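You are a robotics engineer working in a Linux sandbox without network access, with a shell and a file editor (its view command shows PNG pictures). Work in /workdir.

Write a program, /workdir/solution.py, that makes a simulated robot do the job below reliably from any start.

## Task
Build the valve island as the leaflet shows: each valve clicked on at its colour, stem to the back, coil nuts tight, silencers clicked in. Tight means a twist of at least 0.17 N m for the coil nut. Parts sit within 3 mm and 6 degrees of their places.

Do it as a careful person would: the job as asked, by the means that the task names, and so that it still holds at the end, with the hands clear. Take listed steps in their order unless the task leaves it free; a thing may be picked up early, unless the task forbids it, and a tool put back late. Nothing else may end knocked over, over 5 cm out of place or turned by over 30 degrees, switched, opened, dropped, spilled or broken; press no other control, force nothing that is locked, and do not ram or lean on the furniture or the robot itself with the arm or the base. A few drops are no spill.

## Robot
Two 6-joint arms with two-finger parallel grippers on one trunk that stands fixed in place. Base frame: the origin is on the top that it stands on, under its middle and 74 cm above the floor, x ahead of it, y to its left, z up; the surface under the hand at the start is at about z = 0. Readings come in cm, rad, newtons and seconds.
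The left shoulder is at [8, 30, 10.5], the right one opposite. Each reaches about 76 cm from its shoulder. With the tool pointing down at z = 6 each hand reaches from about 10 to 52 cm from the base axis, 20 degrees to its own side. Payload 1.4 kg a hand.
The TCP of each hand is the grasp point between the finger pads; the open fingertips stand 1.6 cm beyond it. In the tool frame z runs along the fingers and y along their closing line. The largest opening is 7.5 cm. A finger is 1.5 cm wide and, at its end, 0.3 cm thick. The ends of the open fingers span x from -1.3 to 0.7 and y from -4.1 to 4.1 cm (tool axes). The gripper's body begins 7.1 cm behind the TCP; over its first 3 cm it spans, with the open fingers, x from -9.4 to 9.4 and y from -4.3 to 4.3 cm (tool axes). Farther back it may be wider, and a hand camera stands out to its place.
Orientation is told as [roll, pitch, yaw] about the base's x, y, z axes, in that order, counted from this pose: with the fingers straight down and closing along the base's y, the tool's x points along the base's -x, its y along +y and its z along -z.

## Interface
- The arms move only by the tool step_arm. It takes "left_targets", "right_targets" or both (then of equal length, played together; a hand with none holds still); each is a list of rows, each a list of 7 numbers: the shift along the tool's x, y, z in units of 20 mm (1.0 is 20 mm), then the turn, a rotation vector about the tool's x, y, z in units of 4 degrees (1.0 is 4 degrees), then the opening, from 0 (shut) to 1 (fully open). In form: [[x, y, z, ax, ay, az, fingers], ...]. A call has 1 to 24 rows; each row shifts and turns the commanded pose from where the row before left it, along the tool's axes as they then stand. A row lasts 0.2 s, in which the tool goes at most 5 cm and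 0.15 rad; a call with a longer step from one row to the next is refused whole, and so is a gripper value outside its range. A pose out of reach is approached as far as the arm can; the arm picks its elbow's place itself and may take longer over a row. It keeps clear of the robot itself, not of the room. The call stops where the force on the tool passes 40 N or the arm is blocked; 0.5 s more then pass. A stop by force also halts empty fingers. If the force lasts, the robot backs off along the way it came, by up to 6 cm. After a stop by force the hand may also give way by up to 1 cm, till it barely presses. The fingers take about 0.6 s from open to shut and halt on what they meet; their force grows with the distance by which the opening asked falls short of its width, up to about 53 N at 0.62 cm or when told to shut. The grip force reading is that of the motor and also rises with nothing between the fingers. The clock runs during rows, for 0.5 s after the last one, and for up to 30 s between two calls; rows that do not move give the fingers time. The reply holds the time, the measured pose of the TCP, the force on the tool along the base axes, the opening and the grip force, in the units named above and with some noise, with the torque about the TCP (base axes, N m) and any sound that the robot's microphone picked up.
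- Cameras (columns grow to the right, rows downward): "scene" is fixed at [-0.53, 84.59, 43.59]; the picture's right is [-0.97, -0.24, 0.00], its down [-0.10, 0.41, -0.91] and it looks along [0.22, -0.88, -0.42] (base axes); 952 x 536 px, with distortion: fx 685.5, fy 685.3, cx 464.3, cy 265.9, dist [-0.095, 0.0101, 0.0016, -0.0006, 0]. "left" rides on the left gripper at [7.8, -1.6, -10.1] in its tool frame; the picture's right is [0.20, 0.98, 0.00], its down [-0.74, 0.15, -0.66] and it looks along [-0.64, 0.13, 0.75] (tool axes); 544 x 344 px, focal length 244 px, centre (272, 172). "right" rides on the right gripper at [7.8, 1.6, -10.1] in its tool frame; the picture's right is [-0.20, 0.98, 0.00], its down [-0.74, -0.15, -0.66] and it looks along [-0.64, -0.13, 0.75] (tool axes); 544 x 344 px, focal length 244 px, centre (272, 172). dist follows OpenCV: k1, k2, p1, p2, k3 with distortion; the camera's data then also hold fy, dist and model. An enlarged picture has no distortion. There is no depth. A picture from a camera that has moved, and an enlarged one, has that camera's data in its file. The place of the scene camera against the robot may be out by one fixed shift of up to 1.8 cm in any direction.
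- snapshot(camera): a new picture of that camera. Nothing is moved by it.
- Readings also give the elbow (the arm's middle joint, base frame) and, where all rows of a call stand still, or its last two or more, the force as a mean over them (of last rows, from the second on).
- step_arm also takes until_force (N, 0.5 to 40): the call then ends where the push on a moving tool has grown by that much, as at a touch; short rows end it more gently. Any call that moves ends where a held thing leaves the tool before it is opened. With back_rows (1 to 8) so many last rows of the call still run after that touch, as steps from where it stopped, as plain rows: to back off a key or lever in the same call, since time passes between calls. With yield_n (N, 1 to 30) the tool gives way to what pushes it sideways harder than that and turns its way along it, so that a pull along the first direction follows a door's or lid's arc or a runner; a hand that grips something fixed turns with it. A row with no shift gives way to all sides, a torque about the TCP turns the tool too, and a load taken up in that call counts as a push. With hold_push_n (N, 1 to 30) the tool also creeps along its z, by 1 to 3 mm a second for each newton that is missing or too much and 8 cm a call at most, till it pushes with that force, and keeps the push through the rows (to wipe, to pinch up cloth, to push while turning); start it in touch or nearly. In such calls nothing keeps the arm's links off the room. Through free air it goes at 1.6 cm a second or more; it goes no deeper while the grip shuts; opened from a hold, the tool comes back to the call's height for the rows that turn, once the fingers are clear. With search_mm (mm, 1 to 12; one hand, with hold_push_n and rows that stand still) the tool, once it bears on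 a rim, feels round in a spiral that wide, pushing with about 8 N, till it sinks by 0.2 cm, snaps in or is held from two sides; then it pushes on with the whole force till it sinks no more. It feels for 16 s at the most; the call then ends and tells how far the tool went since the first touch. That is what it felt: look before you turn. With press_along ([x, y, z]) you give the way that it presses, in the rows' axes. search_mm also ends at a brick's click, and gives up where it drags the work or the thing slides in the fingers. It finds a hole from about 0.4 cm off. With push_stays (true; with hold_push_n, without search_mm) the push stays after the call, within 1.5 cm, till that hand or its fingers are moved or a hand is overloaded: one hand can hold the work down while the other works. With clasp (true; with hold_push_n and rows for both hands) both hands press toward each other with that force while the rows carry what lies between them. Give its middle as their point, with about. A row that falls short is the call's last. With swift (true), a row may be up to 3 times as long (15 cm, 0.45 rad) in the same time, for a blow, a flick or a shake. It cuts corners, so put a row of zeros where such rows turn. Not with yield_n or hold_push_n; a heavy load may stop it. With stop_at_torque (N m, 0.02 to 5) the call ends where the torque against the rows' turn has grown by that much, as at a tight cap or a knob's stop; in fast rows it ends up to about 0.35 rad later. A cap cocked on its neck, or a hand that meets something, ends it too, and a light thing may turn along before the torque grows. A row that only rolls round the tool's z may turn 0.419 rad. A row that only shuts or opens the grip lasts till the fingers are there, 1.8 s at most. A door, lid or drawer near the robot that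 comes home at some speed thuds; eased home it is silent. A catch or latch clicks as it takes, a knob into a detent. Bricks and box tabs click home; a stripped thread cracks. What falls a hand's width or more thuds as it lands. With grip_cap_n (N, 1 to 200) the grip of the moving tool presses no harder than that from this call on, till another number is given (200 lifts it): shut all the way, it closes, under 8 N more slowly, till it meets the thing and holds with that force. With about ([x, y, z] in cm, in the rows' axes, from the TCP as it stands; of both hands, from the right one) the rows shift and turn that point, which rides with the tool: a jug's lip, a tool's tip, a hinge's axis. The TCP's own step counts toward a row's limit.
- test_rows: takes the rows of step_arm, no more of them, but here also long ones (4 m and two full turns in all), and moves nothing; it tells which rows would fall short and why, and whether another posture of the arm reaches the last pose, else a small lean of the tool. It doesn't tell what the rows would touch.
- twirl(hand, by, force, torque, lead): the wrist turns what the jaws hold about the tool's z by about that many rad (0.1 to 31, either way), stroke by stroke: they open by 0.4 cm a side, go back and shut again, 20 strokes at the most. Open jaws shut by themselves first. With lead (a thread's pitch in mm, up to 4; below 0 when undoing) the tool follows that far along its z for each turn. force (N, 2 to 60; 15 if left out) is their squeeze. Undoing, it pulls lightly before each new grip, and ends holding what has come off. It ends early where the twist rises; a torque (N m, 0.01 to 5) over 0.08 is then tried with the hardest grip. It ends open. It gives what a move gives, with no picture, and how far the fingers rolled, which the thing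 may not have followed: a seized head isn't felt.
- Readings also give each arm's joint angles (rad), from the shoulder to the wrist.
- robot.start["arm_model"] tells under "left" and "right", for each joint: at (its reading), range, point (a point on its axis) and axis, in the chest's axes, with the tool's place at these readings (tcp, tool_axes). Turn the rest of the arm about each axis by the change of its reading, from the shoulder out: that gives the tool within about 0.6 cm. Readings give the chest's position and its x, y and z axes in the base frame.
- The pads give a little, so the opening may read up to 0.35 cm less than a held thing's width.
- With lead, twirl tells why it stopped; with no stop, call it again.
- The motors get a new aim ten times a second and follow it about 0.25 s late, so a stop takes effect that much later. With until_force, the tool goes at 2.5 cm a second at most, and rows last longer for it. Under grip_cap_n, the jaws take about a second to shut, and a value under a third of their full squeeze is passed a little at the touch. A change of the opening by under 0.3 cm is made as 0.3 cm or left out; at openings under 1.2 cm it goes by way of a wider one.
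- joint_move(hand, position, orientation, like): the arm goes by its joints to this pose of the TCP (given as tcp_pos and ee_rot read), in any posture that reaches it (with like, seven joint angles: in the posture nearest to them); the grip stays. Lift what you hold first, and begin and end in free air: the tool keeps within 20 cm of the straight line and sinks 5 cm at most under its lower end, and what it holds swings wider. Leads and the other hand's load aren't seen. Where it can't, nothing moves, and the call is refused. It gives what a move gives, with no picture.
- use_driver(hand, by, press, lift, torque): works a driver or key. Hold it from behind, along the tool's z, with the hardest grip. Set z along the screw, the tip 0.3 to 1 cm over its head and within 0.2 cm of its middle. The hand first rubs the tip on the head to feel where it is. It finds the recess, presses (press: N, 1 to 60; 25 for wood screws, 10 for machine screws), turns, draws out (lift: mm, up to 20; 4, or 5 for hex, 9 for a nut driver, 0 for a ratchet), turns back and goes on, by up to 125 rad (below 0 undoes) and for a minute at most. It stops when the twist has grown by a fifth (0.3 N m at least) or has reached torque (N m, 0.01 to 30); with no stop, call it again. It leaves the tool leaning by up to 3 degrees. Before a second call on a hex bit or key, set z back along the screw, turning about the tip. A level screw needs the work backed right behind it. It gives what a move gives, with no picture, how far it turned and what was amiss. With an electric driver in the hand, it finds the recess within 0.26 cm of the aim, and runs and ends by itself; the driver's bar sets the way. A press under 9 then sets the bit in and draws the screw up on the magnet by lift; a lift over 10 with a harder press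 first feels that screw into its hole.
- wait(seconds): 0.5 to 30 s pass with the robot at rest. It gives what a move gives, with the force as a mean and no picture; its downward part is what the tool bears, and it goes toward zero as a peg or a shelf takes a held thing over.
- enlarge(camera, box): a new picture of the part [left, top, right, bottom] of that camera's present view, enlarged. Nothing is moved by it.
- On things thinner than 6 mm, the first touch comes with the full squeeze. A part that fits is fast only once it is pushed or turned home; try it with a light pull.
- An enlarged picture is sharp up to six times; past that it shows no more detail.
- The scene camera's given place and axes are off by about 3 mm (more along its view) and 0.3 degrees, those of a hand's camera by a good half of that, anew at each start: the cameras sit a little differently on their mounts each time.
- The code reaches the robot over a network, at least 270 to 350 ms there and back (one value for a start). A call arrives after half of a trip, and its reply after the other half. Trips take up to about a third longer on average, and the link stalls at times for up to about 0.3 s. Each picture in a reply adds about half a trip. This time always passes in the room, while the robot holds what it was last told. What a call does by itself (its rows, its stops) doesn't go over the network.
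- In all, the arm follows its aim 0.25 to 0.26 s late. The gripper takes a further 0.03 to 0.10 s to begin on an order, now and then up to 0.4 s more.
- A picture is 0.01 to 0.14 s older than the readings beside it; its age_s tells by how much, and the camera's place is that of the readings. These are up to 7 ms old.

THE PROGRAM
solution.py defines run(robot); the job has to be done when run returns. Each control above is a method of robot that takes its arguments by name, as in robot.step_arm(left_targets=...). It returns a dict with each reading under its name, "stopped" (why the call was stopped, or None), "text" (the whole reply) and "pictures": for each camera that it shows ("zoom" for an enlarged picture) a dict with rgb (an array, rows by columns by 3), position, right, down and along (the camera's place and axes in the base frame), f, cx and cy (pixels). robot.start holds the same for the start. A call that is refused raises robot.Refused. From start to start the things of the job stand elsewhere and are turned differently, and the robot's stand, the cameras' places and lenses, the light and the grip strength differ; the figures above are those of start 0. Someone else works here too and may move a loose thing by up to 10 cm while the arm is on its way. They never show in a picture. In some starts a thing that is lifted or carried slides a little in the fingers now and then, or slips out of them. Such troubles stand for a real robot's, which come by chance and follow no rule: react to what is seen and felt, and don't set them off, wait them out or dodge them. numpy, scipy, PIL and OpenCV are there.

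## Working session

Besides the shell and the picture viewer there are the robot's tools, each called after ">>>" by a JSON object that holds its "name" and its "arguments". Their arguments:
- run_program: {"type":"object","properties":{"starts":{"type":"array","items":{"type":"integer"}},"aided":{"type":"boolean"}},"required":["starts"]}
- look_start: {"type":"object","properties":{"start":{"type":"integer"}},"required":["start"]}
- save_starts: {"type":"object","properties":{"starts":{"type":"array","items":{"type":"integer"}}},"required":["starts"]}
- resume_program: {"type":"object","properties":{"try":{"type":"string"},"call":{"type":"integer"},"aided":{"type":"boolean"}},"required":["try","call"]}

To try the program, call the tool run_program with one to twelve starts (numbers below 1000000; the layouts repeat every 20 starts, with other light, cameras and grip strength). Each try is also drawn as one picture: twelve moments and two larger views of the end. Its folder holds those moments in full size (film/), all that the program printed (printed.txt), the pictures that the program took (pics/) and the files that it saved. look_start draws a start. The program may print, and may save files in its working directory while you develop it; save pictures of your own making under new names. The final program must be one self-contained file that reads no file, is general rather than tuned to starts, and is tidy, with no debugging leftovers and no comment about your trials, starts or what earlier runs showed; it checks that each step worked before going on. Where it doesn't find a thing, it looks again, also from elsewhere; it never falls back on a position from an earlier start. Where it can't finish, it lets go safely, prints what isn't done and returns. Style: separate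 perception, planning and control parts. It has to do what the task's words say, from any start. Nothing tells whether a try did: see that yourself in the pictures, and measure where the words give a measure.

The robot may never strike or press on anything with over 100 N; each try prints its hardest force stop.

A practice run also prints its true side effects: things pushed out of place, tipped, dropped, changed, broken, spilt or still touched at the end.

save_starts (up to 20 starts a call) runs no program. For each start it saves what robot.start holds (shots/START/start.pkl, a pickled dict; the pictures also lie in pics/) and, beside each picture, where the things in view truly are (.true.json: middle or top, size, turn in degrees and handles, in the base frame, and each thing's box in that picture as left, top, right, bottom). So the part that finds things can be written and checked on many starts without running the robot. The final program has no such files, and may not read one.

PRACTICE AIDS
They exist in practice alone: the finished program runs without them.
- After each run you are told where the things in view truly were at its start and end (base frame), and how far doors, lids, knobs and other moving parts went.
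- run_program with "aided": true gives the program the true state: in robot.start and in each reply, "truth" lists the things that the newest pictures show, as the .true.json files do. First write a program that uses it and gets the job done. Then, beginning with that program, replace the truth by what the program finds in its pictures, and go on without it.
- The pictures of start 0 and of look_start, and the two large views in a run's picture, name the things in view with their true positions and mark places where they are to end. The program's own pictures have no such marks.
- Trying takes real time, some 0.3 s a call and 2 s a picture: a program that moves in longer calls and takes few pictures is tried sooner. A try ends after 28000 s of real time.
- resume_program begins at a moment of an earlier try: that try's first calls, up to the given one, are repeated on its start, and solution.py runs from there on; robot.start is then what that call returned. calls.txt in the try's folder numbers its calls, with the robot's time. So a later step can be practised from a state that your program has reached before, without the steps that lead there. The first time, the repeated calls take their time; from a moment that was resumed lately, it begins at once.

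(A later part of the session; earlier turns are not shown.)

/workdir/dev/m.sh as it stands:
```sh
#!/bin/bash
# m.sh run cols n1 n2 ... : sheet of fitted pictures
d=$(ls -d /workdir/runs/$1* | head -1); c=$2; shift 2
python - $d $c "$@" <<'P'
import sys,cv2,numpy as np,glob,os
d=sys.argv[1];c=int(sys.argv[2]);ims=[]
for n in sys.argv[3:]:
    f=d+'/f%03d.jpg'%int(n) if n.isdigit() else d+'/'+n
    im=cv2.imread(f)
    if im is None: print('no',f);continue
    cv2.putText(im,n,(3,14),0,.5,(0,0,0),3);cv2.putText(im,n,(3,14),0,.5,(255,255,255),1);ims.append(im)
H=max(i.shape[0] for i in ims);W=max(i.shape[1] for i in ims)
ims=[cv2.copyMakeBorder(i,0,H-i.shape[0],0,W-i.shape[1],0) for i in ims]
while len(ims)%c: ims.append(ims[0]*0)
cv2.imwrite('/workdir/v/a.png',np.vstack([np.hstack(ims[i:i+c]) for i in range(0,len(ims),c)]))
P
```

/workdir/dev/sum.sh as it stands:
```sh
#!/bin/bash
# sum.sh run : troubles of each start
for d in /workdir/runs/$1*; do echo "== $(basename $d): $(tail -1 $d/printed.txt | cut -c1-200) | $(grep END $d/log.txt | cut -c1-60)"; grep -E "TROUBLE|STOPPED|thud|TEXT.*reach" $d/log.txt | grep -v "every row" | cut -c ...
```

```bash
cd /workdir; dev/sum.sh 053 8 | cut -c1-150; grep -n -A42 "STATE p12" runs/053_start116/log.txt | cut -c1-190
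```

```text
== 053_start105: The valve island is built. | [2191 c917 p126] END real 1752 s cpu 141
[460 c214 p44] TROUBLE the yellow valve has moved
== 053_start109: The valve island is built. | [2077 c885 p125] END real 1581 s cpu 121
[275 c118 p29] TROUBLE the gasket has moved
[432 c200 p41] TROUBLE the red valve has moved
[1626 c707 p102] TROUBLE the coil nut has moved
== 053_start112: The valve island is built. | [2005 c884 p120] END real 1606 s cpu 125
[350 c166 p37] TROUBLE the red valve has moved
[1497 c675 p97]    TEXT left hand would fall short: row 1 (row 1: the arm would meet the robot's body; short by 0.8 cm and 0.035 rad; another posture 
[1497 c675 p97] TROUBLE the left arm would meet the robot
[1501 c678 p97]    TEXT left hand would fall short: row 6, 7, 8, 9 (row 6: the arm would meet the robot's body; short by 0.7 cm and 0.017 rad; no clea
[1501 c678 p97] TROUBLE the left arm would meet the robot
== 053_start113: The valve island is built. | [2222 c966 p136] END real 1749 s cpu 129
[594 c290 p53] TROUBLE the blue valve has moved
[620 c308 p56] TROUBLE the blue valve cannot be mounted from its grip
[2094 c900 p126] TROUBLE the silencer is not where it was
== 053_start114: The valve island is built. | [2417 c1080 p142] END real 1802 s cpu 128
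[2004 c865 p113] TROUBLE the right hand does not get to its place
[2050 c887 p114] TROUBLE the left hand does not get to its place
[2097 c908 p115] TROUBLE the right hand does not get to its place
[2292 c1013 p131] TROUBLE the silencer has swung in the fingers
== 053_start115: The valve island is built. | [1919 c824 p112] END real 1580 s cpu 100
== 053_start116: Not done: the silencer does not go on; not mounted: 2 x silencer | [3847 c2058 p334] END real 2722 s cpu 160
[189 c71 p20] TROUBLE the left hand does not get to its place
[708 c366 p68] TROUBLE the coil is not where it was
[2071 c913 p130] TROUBLE the silencer does not go on
[2241 c1022 p149] TROUBLE the silencer does not go on
[2404 c1128 p168] TROUBLE the silencer does not go on
[2574 c1237 p187] TROUBLE the silencer does not go on
[2732 c1339 p206] TROUBLE the silencer does not go on
[2902 c1448 p225] TROUBLE the silencer does not go on
== 053_start117: The valve island is built. | [1998 c871 p127] END real 1569 s cpu 120
== 053_start118: The valve island is built. | [2086 c881 p125] END real 1663 s cpu 159
[735 c357 p67] TROUBLE the coil is not where it was
[1605 c699 p105]    TEXT left hand would fall short: row 6 (row 6: the arm would meet the robot's body; short by 0.4 cm and 0.0 rad; no clear posture 
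[1605 c699 p105] TROUBLE the left arm would meet the robot
[1609 c702 p105]    TEXT left hand would fall short: row 3, 4, 5 (row 3: the arm would meet the robot's body; short by 0.3 cm and 0.017 rad; no clear 
[1609 c702 p105] TROUBLE the left arm would meet the robot
[1616 c705 p105]    TEXT left hand would fall short: row 4, 5, 6, 7 (row 4: the arm would meet the robot's body; short by 1.2 cm and 0.035 rad; no cle
[1616 c705 p105] TROUBLE the left arm would meet the robot
[1616 c706 p105]    TEXT left hand would fall short: row 5, 6, 7 (row 5: the arm would meet the robot's body; short by 1.7 cm and 0.0 rad; no clear po
== 053_start119: The valve island is built. | [2219 c992 p128] END real 1667 s cpu 119
[240 c101 p26] TROUBLE the gasket cannot be mounted from its grip
[890 c446 p77] TROUBLE the right hand does not get to its place
[892 c448 p77]    STOPPED step_arm stopped in row 5 (right hand): the held thing left the tool; the commanded pose is now the measured one
[910 c463 p78] TROUBLE the right hand does not get to its place
[912 c465 p78]    STOPPED step_arm stopped in row 4 (right hand): the held thing left the tool; the commanded pose is now the measured one
[931 c480 p79] TROUBLE the right hand does not get to its place
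[933 c482 p79]    STOPPED step_arm stopped in row 5 (right hand): the held thing left the tool; the commanded pose is now the measured one
[958 c500 p80] TROUBLE the right hand does not get to its place
== 053_start120: The valve island is built. | [1976 c827 p110] END real 1551 s cpu 111
== 053_start121: The valve island is built. | [2043 c889 p130] END real 1654 s cpu 136
[635 c315 p61] TROUBLE the coil was not gripped well
[646 c323 p63] TROUBLE the coil is not where it was
[1506 c670 p102]    TEXT left hand would fall short: row 13, 14, 15 (row 13: the arm would meet the robot's body; short by 1.2 cm and 0.017 rad; anoth
[1506 c670 p102] TROUBLE the left arm would meet the robot
256:[1809 c768 p107] STATE p12
257-[1838 c776 p108] take silencer right shift [-0.09 -0.24 -0.03] tilt 0 open 7.0 q 0.89 TRUTH [50.2, -11.4, 0.9] yaw 47.0 tilt 91 err [ 0.31 -0.06 -0.02] -> None
258-[1845 c782 p108]   at grasp [-0.09 -0.04 -0.11] width 4.9 5.0 57.8
259-[1848 c784 p109]   grip q 0.91 share 0.99 [-0.27 -0.03 -0.19 -0.35 -0.47 -0.4 ]
260-[1866 c788 p110]   grip q 0.88 share 1.00 [ 0.01  0.   -0.01 -0.27  0.02 -0.05]
261-[1883 c797 p111] take silencer right shift [-0.24 -0.23 -0.11] tilt 45 open 3.8 q 0.89 TRUTH [40.8, -7.8, 0.9] yaw 173.0 tilt 91 err [ 0.12 -0.19 -0.06] -> -10.85
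262-[1896 c806 p111]     unsettled [0.25 0.12 0.15] 5 [ 0.34  0.24  2.11  0.25  0.88 -0.87]
263-[1898 c807 p111]   at grasp [-0.25 -0.12 -0.15] width 1.65 1.8 57.6
264-[1900 c809 p112]   grip q 0.87 share 0.97 [-0.48 -0.01  0.21  3.21 12.48  2.31]
265-[1912 c813 p113]   grip q 0.84 share 0.97 [ 0.    0.   -0.06 -0.02  0.02 -0.01]
266-[1914 c815 p114]   grip q 0.84 share 0.97 [-0.    0.   -0.02 -0.03 -0.03 -0.02]
267-[1914 c815 p114]   over [ 0.08  0.03  1.76  0.4  -0.18  0.  ] TRUTH [29.7, -3.3, 5.5] yaw -39.0 tilt 14 err [-0.22  0.3  -0.04]
268-[1920 c818 p114]   entered [-0.06 -0.08  1.19  0.    0.6   0.  ] [1.3, 0.4, 7.6]
269-[1922 c819 p114]    push 10 [-0.15 -0.11  1.  ] [1.2, -1.9, 17.0] False
270-[1924 c820 p114]    push 13 [-0.19 -0.13  0.92] [0.6, -1.0, 19.7] False
271-[1926 c821 p114]    push 16 [-0.21 -0.13  0.85] [-1.0, -1.3, 22.7] False
272-[1927 c822 p114]    push 19 [-0.38 -0.24  0.69] [-0.1, -1.6, 23.9] False
273-[1929 c823 p114]    push 22 [-0.41 -0.23  0.57] [1.4, -1.5, 26.8] False
274-[1929 c824 p115]   grip q 0.85 share 0.97 [ 0.09  0.02 -0.03  0.02 -0.5   0.01]
275-[1933 c827 p116]   grip q 0.87 share 0.97 [-0.    0.   -0.03 -0.05 -0.11 -0.04]
276-[1939 c831 p117]   grip q 0.87 share 0.96 [-0.01 -0.   -0.   -0.07 -0.14 -0.05]
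277-[1939 c831 p117]   over [ 0.12  0.08  1.85  0.24 -0.5  -0.  ] TRUTH [29.7, -3.2, 5.6] yaw -39.0 tilt 13 err [-0.06  0.22 -0.05]
278-[1947 c835 p117]   entered [-0.17 -0.1   1.14 -0.16  0.64 -0.  ] [0.1, -0.4, 8.0]
279-[1949 c836 p117]    push 10 [-0.16 -0.04  0.96] [1.5, -1.9, 17.6] False
280-[1951 c837 p117]    push 13 [-0.15 -0.05  0.85] [0.3, -0.4, 20.6] False
281-[1953 c838 p117]    push 16 [-0.25 -0.11  0.79] [0.7, -1.8, 22.3] False
282-[1954 c839 p117]    push 19 [-0.36 -0.14  0.64] [1.3, -1.8, 25.6] False
283-[1956 c840 p117]    push 22 [-0.42 -0.18  0.56] [1.8, -1.5, 28.3] False
284-[1956 c841 p118]   grip q 0.86 share 0.97 [ 0.03  0.    0.02 -0.12  0.03 -0.07]
285-[1960 c844 p119]   grip q 0.87 share 0.97 [ 0.   -0.   -0.04 -0.06 -0.05 -0.04]
286-[1963 c846 p120]   grip q 0.86 share 0.97 [ 0.   -0.   -0.02 -0.06 -0.09 -0.04]
287-[1963 c846 p120]   over [ 0.07  0.1   1.96  0.25 -0.01  0.  ] TRUTH [29.7, -3.2, 5.6] yaw -39.0 tilt 13 err [-0.01  0.26  0.06]
288-[1970 c850 p120]     unsettled [-0.15 -0.06 -0.19] 4 [0.5  0.34 1.81 0.99 0.98 1.36]
289-[1974 c852 p120]   entered [-0.01 -0.03  1.22 -0.05  0.21 -0.  ] [1.3, -0.7, 9.2]
290-[1976 c853 p120]    push 10 [-0.1  -0.08  1.02] [1.7, -2.4, 19.5] False
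291-[1978 c854 p120]    push 13 [-0.13 -0.13  0.95] [1.4, -2.5, 20.3] False
292-[1980 c855 p120]    push 16 [-0.18 -0.16  0.87] [1.3, -2.3, 24.5] False
293-[1982 c856 p120]    push 19 [-0.3  -0.22  0.71] [0.4, -2.8, 25.9] False
294-[1983 c857 p120]    push 22 [-0.35 -0.24  0.54] [1.7, -1.5, 29.0] False
295-[1983 c858 p121]   grip q 0.85 share 0.96 [ 0.02  0.    0.01 -0.08  0.04 -0.05]
296-[1987 c861 p122]   grip q 0.85 share 0.97 [-0.02 -0.01  0.01 -0.08 -0.09 -0.06]
297-[1995 c865 p122]     unsettled [-0.15 -0.06 -0.09] 3 [0.5  0.33 1.82 0.99 0.98 1.37]
298-[1995 c866 p123]   grip q 0.85 share 0.96 [ 0.01  0.   -0.02 -0.06 -0.05 -0.04]
```

```bash
cd /workdir; dev/m.sh 053_start116 3 111 112 113 114 115 116
```

```text
(no output)
```

View /workdir/v/a.png

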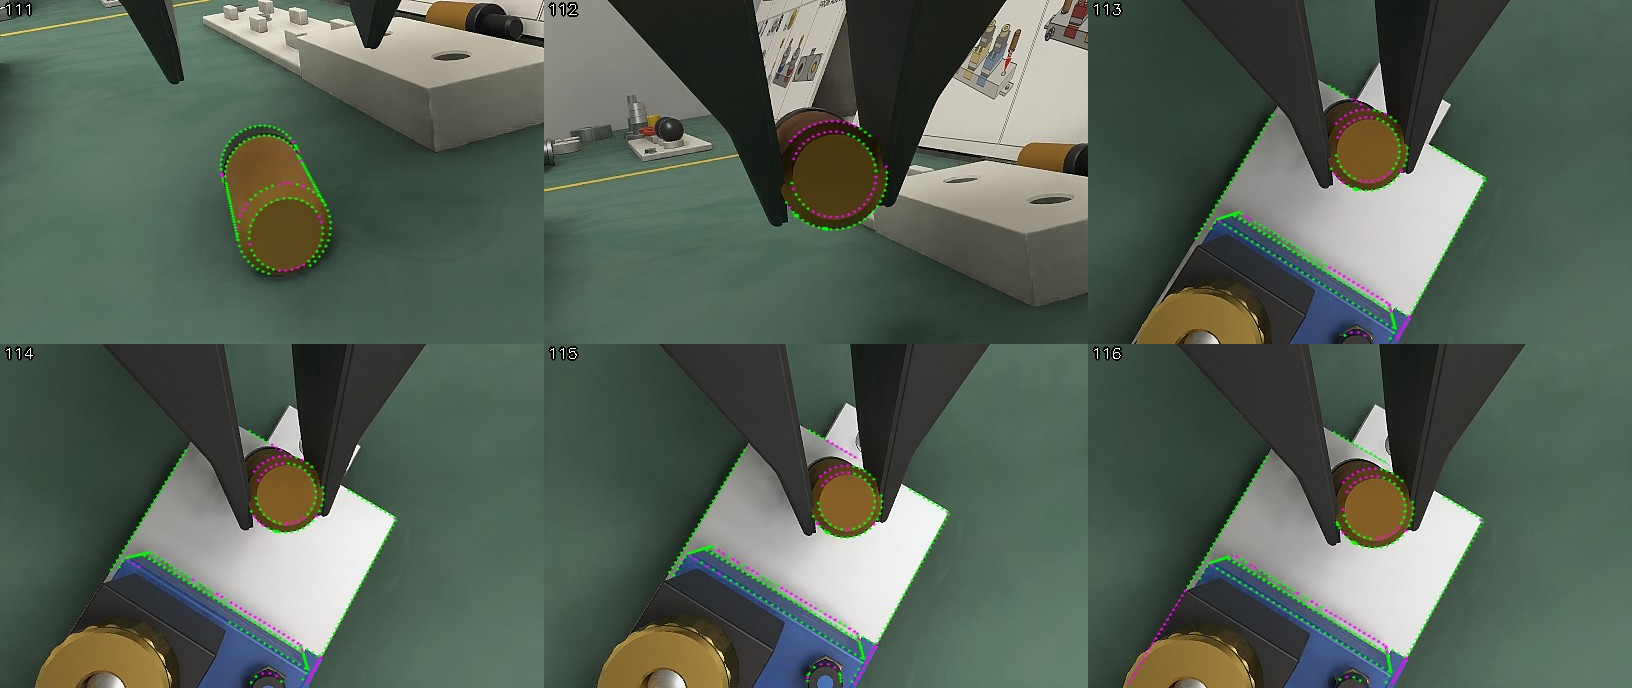

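```bash
cd /workdir; wc -l src/*; cat src/e_scene*
```

```text
   297 src/a_geometry.py
   151 src/b_models.py
   246 src/c_vision.py
   235 src/d_detect.py
   331 src/e_scene.py
   192 src/f_kinematics.py
   449 src/g_planning.py
   213 src/h_control.py
   278 src/i_skills.py
   355 src/j_fitting.py
   111 src/k_job.py
  2858 total


# ======================================================================================
# Perception: the scene as it is known from all pictures
# ======================================================================================

GOOD_PART, FAIR_PART, GOOD_MANIFOLD = 0.55, 0.4, 0.55
WORK_ZONE = 34
LOOKS = {"brass": ["brass", "glare"]}


class Part:
    """A part. While it is held, grip is its pose in the tool's frame and width is the fingers' opening.

    Once it is mounted, seat is its y on the manifold; it is home when it has clicked, and firm when that is checked.
    """

    def __init__(self, kind, pose, quality):
        self.kind, self.pose, self.quality = kind, pose, quality
        self.grip, self.width, self.mishaps = None, None, 0
        self.seat, self.home, self.firm = None, False, False
        self.turns, self.proud, self.label = 0.0, 0.0, np.zeros(len(CUBE))

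    @property
    def mounted(self):
        return self.seat is not None

    @property
    def middle(self):
        return moved(self.pose, self.kind.body)

    @property
    def label_known(self):
        """Whether a coil's pose beats all its turns; which way up it is does not count while the label faces down."""
        rivals = np.delete(self.label, [0, CUBE_FLIPPED] if self.pose[2, 0] > 0.7 else [0])
        return self.label[0] - rivals.max() > 1.2

    def weigh_label(self, shot, others):
        """Adds a picture's evidence on how a coil is turned, and gives it the likeliest pose."""
        self.label += coil_evidence(shot, self.pose, others, self.mishaps)
        best = CUBE[self.label.argmax()]
        self.pose = self.pose @ best
        self.label = self.label[[np.abs(CUBE - best @ turn).sum((1, 2)).argmin() for turn in CUBE]]

    def upset(self):
        """Notes a mishap, after which the part may lie in any way."""
        self.mishaps, self.label = self.mishaps + 1, np.zeros(len(CUBE))


class Clutter:
    """What else stands on the table: wherever no picture has shown the bare mat, or a known thing, behind a place."""

    CELL = 0.5
    LEVELS = np.array([0.3, 1.0, 2.0, 3.5, 5.0, 7.0, 9.0, 11.0, 13.0])

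    def __init__(self):
        axes = [np.arange(low, high, self.CELL) for low, high in zip(FIELD_LOW, FIELD_HIGH)]
        self.upright = np.stack(np.meshgrid(*axes, self.LEVELS, indexing="ij"), -1).astype(np.float32)
        self.leaning = self.upright + np.outer(self.LEVELS / LEAFLET_SLOPE, X).astype(np.float32)
        self.unseen = np.ones((2, *self.upright.shape[:3]), bool)
        self._field = None

    def carve(self, shot, known, held=()):
        mat = cv2.morphologyEx((shot.colours.like("mat") > 0.5).astype(np.uint8), cv2.MORPH_OPEN, round_kernel(5))
        tape = (shot.colours.like("yellow") > 0.3) & cv2.dilate(mat, round_kernel(21))
        floor = cv2.morphologyEx(mat | tape | shot.covered(known), cv2.MORPH_CLOSE, round_kernel(5))
        floor = (floor > 0) & ~shot.covered(shot.hand_bodies() + list(held))
        for points, unseen in zip((self.upright, self.leaning), self.unseen):
            pixels = shot.pixels(points[unseen])
            free = shot.view.inside(pixels)
            free[free] = floor[tuple(pixels[free, ::-1].astype(int).T)]
            unseen[unseen] = ~free
        self._field = None

    def heights(self):
        """Columns where something may stand, and slopes where a leaflet may lean."""
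        columns = np.r_[0, self.LEVELS[1:], self.LEVELS[-1] + 1][np.cumprod(self.unseen[0], axis=2).sum(2)]
        columns = ndimage.grey_opening(columns, size=(2, 2))
        leaning = ndimage.binary_opening(self.unseen[1].all(2), np.ones((3, 16)))
        leaning[:int((24 - FIELD_LOW[0]) / self.CELL)] = False
        columns[ndimage.binary_dilation(leaning, np.ones((11, 3)))] = 0
        behind = np.cumsum(np.cumsum(leaning, axis=0) > 0, axis=0) * self.CELL
        return np.where(behind > 0, np.minimum(behind * LEAFLET_SLOPE, 27), columns)

    def distance(self, points):
        if self._field is None:
            heights = self.heights()[..., None]
            empty = (np.arange(64) * self.CELL > heights) | (heights == 0)
            self._field = (ndimage.distance_transform_edt(empty) * self.CELL - 0.25).astype(np.float32)
        index = (points - np.r_[FIELD_LOW, 0]) / self.CELL
        return ndimage.map_coordinates(self._field, index.T, order=1, mode="nearest")


class Scene:
    def __init__(self, calibration):
        self.calibration = calibration
        self.colours, self.manifold_shape, self.rack = None, None, None
        self.parts, self.clutter, self.last_seen = [], Clutter(), {}

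    @property
    def manifold(self):
        return self.calibration.manifold()

    def fixtures(self):
        return [(self.manifold_shape, self.manifold)] + ([] if self.rack is None else [(RACK, self.rack)])

    def bodies(self, without=None):
        """The known things, but for the table and for what is held."""
        return self.fixtures() + [(p.kind.shape, p.pose) for p in self.parts if p is not without and p.grip is None]

    def surroundings(self, shot, without=None):
        """Everything that shows in a shot, but for one part."""
        held = [(p.kind.shape, shot.tool @ p.grip) for p in self.parts if p.grip is not None and p is not without]
        return shot.hand_bodies() + self.bodies(without) + held + [(TABLE, np.eye(4))]

    def loose(self, kind):
        return [p for p in self.parts if p.kind is kind and not p.mounted]

    def missing(self, kind):
        return NEEDED[kind] - sum(p.kind is kind for p in self.parts)

    def forget(self, part, place, fallen):
        """Notes that a part is lost near a place."""
        self.parts.remove(part)
        self.last_seen[part.kind] = (place, fallen)

    def fit_held(self, shot, part):
        """A held part's pose in the tool's frame: near where it was, unless it fits clearly better farther off."""
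        def fitted(swung, shift, swing, turn):
            grip = frame(PAD, about(1, swung * DEG)) @ frame(-PAD) @ part.grip
            lever = adjoint(inverse(grip))
            doubt = lever @ spread((shift, 0.12, shift), np.array([turn, swing, turn]) * DEG) @ lever.T
            return fit_part(shot, part.kind.shape, shot.tool @ grip, doubt, others)

        others = self.surroundings(shot, part)
        best = fitted(0, 0.15, 1.5, 0.8)
        for starts, ranges, gain in (([0], (0.4, 7, 1.5), 0.04), ([0], (0.9, 16, 3), 0.04), ([20, -20, 40, -40, 60, -60], (0.6, 9, 2), 0.08)):
            if ranges[0] < 0.5 or best.quality < 0.74:
                fit = max((fitted(swung, *ranges) for swung in starts), key=lambda fit: fit.quality)
                best = fit if fit.quality > best.quality + gain else best
        log("  grip", "q %.2f share %.2f" % (best.quality, best.share), to_step(inverse(shot.tool) @ best.pose @ inverse(part.grip)) * (1, 1, 1, 57, 57, 57))  #dev
        show(shot, best, part.kind.name)  #dev
        return inverse(shot.tool) @ best.pose if best.quality > FAIR_PART else part.grip

    def fit_slid(self, shot, part):
        """The pose in the tool's frame of a part that has slid down in the fingers and hangs by some other piece."""
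        others = self.surroundings(shot, part)
        fit = max((fit_leaning(shot, part.kind, shifted(shot.tool @ part.grip, -drop * Z), others) for drop in range(4)),
                  key=lambda fit: fit.quality)
        show(shot, fit, part.kind.name)  #dev
        log("  slid", "q %.2f" % fit.quality, truth_of(part, fit.pose))  #dev
        return inverse(shot.tool) @ (fit.pose if fit.quality > FAIR_PART else shifted(shot.tool @ part.grip, -1.5 * Z))

    def fit_seated(self, shot, part):
        """Fits a part that has been let go at a seat: on its guides, unless it fits clearly better off them."""
        def fitted(turn, doubt):
            return fit_part(shot, part.kind.shape, seat @ frame(0.2 * Z, about(2, turn * DEG)), doubt, others)

        seat, others = self.manifold @ part.kind.seated(part.seat), self.surroundings(shot, part)
        on_guides = spread((0.04, 0.04, 0.35), (DEG, DEG, 3 * DEG))
        guided, loose = fitted(0, on_guides), fitted(0, spread((0.4, 0.4, 0.5), 7 * DEG))
        if part.kind is COIL and guided.quality < 0.65:
            spun = max((fitted(turn, on_guides) for turn in range(-40, 41, 10) if turn), key=lambda fit: fit.quality)
            guided = spun if spun.quality > guided.quality + 0.1 else guided
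        fit = loose if loose.quality > guided.quality + 0.06 else guided
        show(shot, fit, part.kind.name)  #dev
        log("  off seat", part.kind.name, "q %.2f %.2f share %.2f" % (guided.quality, loose.quality, fit.share), to_step(inverse(seat) @ fit.pose) * (1, 1, 1, 57, 57, 57), truth_of(part, fit.pose))  #dev
        fit.quality *= fit.share > 0.3
        return fit

    def off_seat(self, shot, part, fit):
        """Takes in a fit of a part at a seat. Returns the part's small step from the seat."""
        part.pose = fit.pose
        if part.kind is COIL:
            part.weigh_label(shot, self.surroundings(shot, part))
        return to_step(inverse(self.manifold @ part.kind.seated(part.seat)) @ part.pose) * (1, 1, 1, 1, 1, not part.kind.round)

    def find_manifold(self, shots):
        """Looks for the manifold by its tabs and takes in the best sight of it."""
        lever = adjoint(frame((-3.4, 0, DECK)))
        doubt, sights = lever @ spread((0.3, 0.3, 0.8), (4 * DEG, 4 * DEG, 2 * DEG)) @ lever.T, []
        for shot in shots:
            others = shot.hand_bodies() + [(TABLE, np.eye(4))]
            for pose, order in manifold_guesses(shot):
                if self.colours in (None, order):
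                    fit = fit_model(shot.view, shot.camera, manifold_shape(order), pose, doubt, others)
                    if fit.quality > GOOD_MANIFOLD and fit.count > 100:
                        sights.append((fit.quality * math.sqrt(fit.count), fit, shot, order))
        if not sights:
            return False
        _, fit, shot, order = max(sights, key=lambda sight: sight[0])
        if self.colours is None:
            self.colours, self.manifold_shape = order, manifold_shape(order)
            self.calibration.state[:3] = *fit.pose[:2, 3], math.atan2(fit.pose[1, 0], fit.pose[0, 0])
        self._learn(shot, fit)
        return True

    def sight_manifold(self, shot):
        """Fits the manifold where it is expected, and learns from that where the camera is."""
        doubt = 6 * self.calibration.doubt(shot.hand, shot.q)
        island, members = self.manifold_shape, [self.manifold_shape]
        for part in self.parts:
            if part.firm and part.kind in VALVES.values():
                island = island.joined(part.kind.shape, part.kind.seated(part.seat))
                members.append(part.kind.shape)
        others = [body for body in self.surroundings(shot) if body[0] not in members]
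        fit = fit_model(shot.view, shot.camera, island, self.manifold, doubt, others)
        show(shot, fit)  #dev
        if fit.quality > GOOD_MANIFOLD and fit.count > 80:
            self._learn(shot, fit)
        return shot.sighted is not None

    def _learn(self, shot, fit):
        seen = inverse(shot.camera) @ fit.pose
        self.calibration.learn(shot.hand, shot.q, seen, fit.covariance)
        shot.sighted = self.calibration.blend(shot.hand, shot.q, seen, fit.covariance)
        for part in self.parts:
            if part.firm:
                part.pose = self.manifold @ part.kind.seated(part.seat)

    def _ways(self, kind, shot, place, fallen):
        """The ways in which a part that is seen at a place may rest, each with the height of what carries it."""
        at_rack = kind is GASKET if self.rack is None else self._off_rack(place) < 2.5
        levels = {0.0}
        if fallen:
            firm = [(p.kind.shape, p.pose) for p in self.parts if p.mounted] + self.fixtures()
            for height, offset in itertools.product((1.5, 3.5, 7), (0 * X, X, -X, Y, -Y)):
                depth = cast(firm, shot.on_level(shot.pixels(place), height)[0] + offset + 10 * Z, -Z[None])[0][0]
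                levels |= {round(height + 10 - depth, 1)} if 9.5 < depth < 12.5 else set()
        ways = {(n, level) for n in range(len(kind.rests) if fallen else kind.usual) for level in levels}
        if kind is SILENCER or (kind is GASKET and at_rack):
            ways.discard((0, 0.0))
        if at_rack and kind.stored:
            ways.add((0, kind.stored))
        return sorted(ways)

    def _judge(self, kind, pose, shots):
        """Fits a guess in the first shot and checks it in the two others that show it best."""
        def fitted(shot, start, shift, yaw):
            return fit_part(shot, kind.shape, start, resting_doubt(start, shift, yaw), self.surroundings(shot))

        fits = [fitted(shots[0], pose, 0.25, 7 * DEG)]
        pose, middle = fits[0].pose, moved(fits[0].pose, kind.body)
        if fits[0].quality < 0.7 * GOOD_PART or fits[0].share < 0.5:
            return 0.0, pose
        corners = moved(pose, kind.shape.solids[0].corners)
        showing = [s for s in shots[1:] if s.sees(corners).mean() > 0.8]
        showing.sort(key=lambda s: np.linalg.norm(s.camera[:3, 3] - middle))
        fits += [fit for fit in (fitted(s, pose, 0.2, 4 * DEG) for s in showing[:2]) if fit.share > 0.6]
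        places = np.array([moved(fit.pose, kind.body) for fit in fits])
        qualities = np.array([fit.quality for fit in fits])
        mean = np.average(places, axis=0, weights=qualities ** 2 + 1e-9)
        scatter = np.linalg.norm(places - mean, axis=1).mean()
        return (qualities.mean() + qualities.max()) / 2 - 0.3 * max(0, scatter - 0.12), shifted(pose, mean - middle)

    def identify(self, kinds, place, shots, fallen):
        """The part that best explains a patch of colour in the first shot, or None."""
        others, found = self.surroundings(shots[0])[:-1], []
        for kind in kinds:
            for pose, way in resting_guesses(shots[0], kind, place, self._ways(kind, shots[0], place, fallen), others):
                quality, pose = self._judge(kind, pose, shots)
                found.append(Part(kind, pose, quality - (way >= kind.usual) * (0.22 if kind is NUT else 0.04)))
        best = max(found, key=lambda part: part.quality, default=None)
        return best if best and best.quality > GOOD_PART else None

    def search(self, shots, wanted=tuple(NEEDED), near=None, fallen=False):
        """Looks in shots for the wanted parts that are missing: in the work zone, or round a place."""
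        hidden = [shot.covered(self.surroundings(shot), but=("mat", "white", "deck", "mirror")) for shot in shots]
        for colour in dict.fromkeys(kind.colour for kind in wanted if self.missing(kind) > 0):
            kinds = [kind for kind in NEEDED if kind.colour == colour]
            seeds = [(shot, place) for shot, mask in zip(shots, hidden) for look in LOOKS.get(colour, [colour])
                     for place in patches(shot, look, mask) if self._may_lie_at(place, near)]
            seeds.sort(key=lambda seed: np.linalg.norm(seed[0].camera[:3, 3] - seed[1]))
            found, refused = [], []
            for shot, place in seeds:
                ray = unit(place - shot.camera[:3, 3])[None]
                if (np.isfinite(cast([(p.kind.shape, p.pose) for p in found], shot.camera[:3, 3], ray)[0][0])
                        or sum(np.linalg.norm(place - other) < 2 for other in refused) >= 4):
                    continue
                part = self.identify(kinds, place, [shot] + [s for s in shots if s is not shot], fallen)
                if part and self._has_room(part):
                    found.append(part)
                else:
                    refused.append(place)
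            for part in sorted(found, key=lambda p: -p.quality):
                if self.missing(part.kind) > 0 and self._has_room(part):
                    part.mishaps = int(fallen)
                    self.parts.append(part)
                    for shot in shots if part.kind is COIL else ():
                        part.weigh_label(shot, self.surroundings(shot, part))

    def _has_room(self, part):
        """Whether the core of a part that was found lies outside all known things."""
        body = part.kind.body
        core = moved(part.pose, body + np.vstack([share * (part.kind.shape.solids[0].corners - body) for share in (0, 0.5)]))
        return all(shape.distance(moved(inverse(pose), core)).min() > -0.05 for shape, pose in self.bodies())

    def _may_lie_at(self, place, near):
        """Whether one of the job's parts may be at a place: in the work zone, or where the mat has been bare."""
        x, y, _ = moved(inverse(self.manifold), place)
        ours = (abs(y) < WORK_ZONE and x < 29) or self.clutter.distance(place[None])[0] > 0.5
        return ours and np.linalg.norm(place[:2]) > 5 and (near is None or np.linalg.norm(place - near) < 16)

    def _find_rack(self, shots):
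        """Fits the rack under the gaskets that it holds, and drops those that it turns out not to hold."""
        sights, raised = [], [p for p in self.loose(GASKET) if p.pose[2, 3] > 1]
        for gasket, post in itertools.product(raised, POSTS):
            pose = frame(gasket.pose[:3, 3] * (1, 1, 0), self.manifold[:3, :3]) @ frame(-Y * post)
            for shot in sorted(shots, key=lambda s: -s.sees(moved(pose, RACK.skin[::10])).mean())[:2]:
                fit = fit_model(shot.view, shot.camera, RACK, pose, resting_doubt(pose, 0.3, 2 * DEG), self.surroundings(shot))
                sights.append((fit.quality * math.sqrt(fit.count), fit.quality, fit.pose))
        _, quality, pose = max(sights, key=lambda sight: sight[0], default=(0, 0, None))
        if quality > 0.45:
            self.rack = pose
            self.parts = [p for p in self.parts if p not in raised or self._off_rack(p.middle) < 0.7]

    def _off_rack(self, place):
        return RACK.distance(moved(inverse(self.rack), place[None]))[0]

    def take_stock(self, shots):
        """Finds the rack and the parts in shots of the whole table, and notes what else stands on it."""
        self.search(shots, [GASKET])
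        self._find_rack(shots)
        for _ in range(2):
            self.search(shots)
        self.carve(shots)

    def carve(self, shots):
        for shot in shots:
            held = [(p.kind.shape, shot.tool @ p.grip) for p in self.parts if p.grip is not None]
            self.clutter.carve(shot, self.bodies(), held)
```

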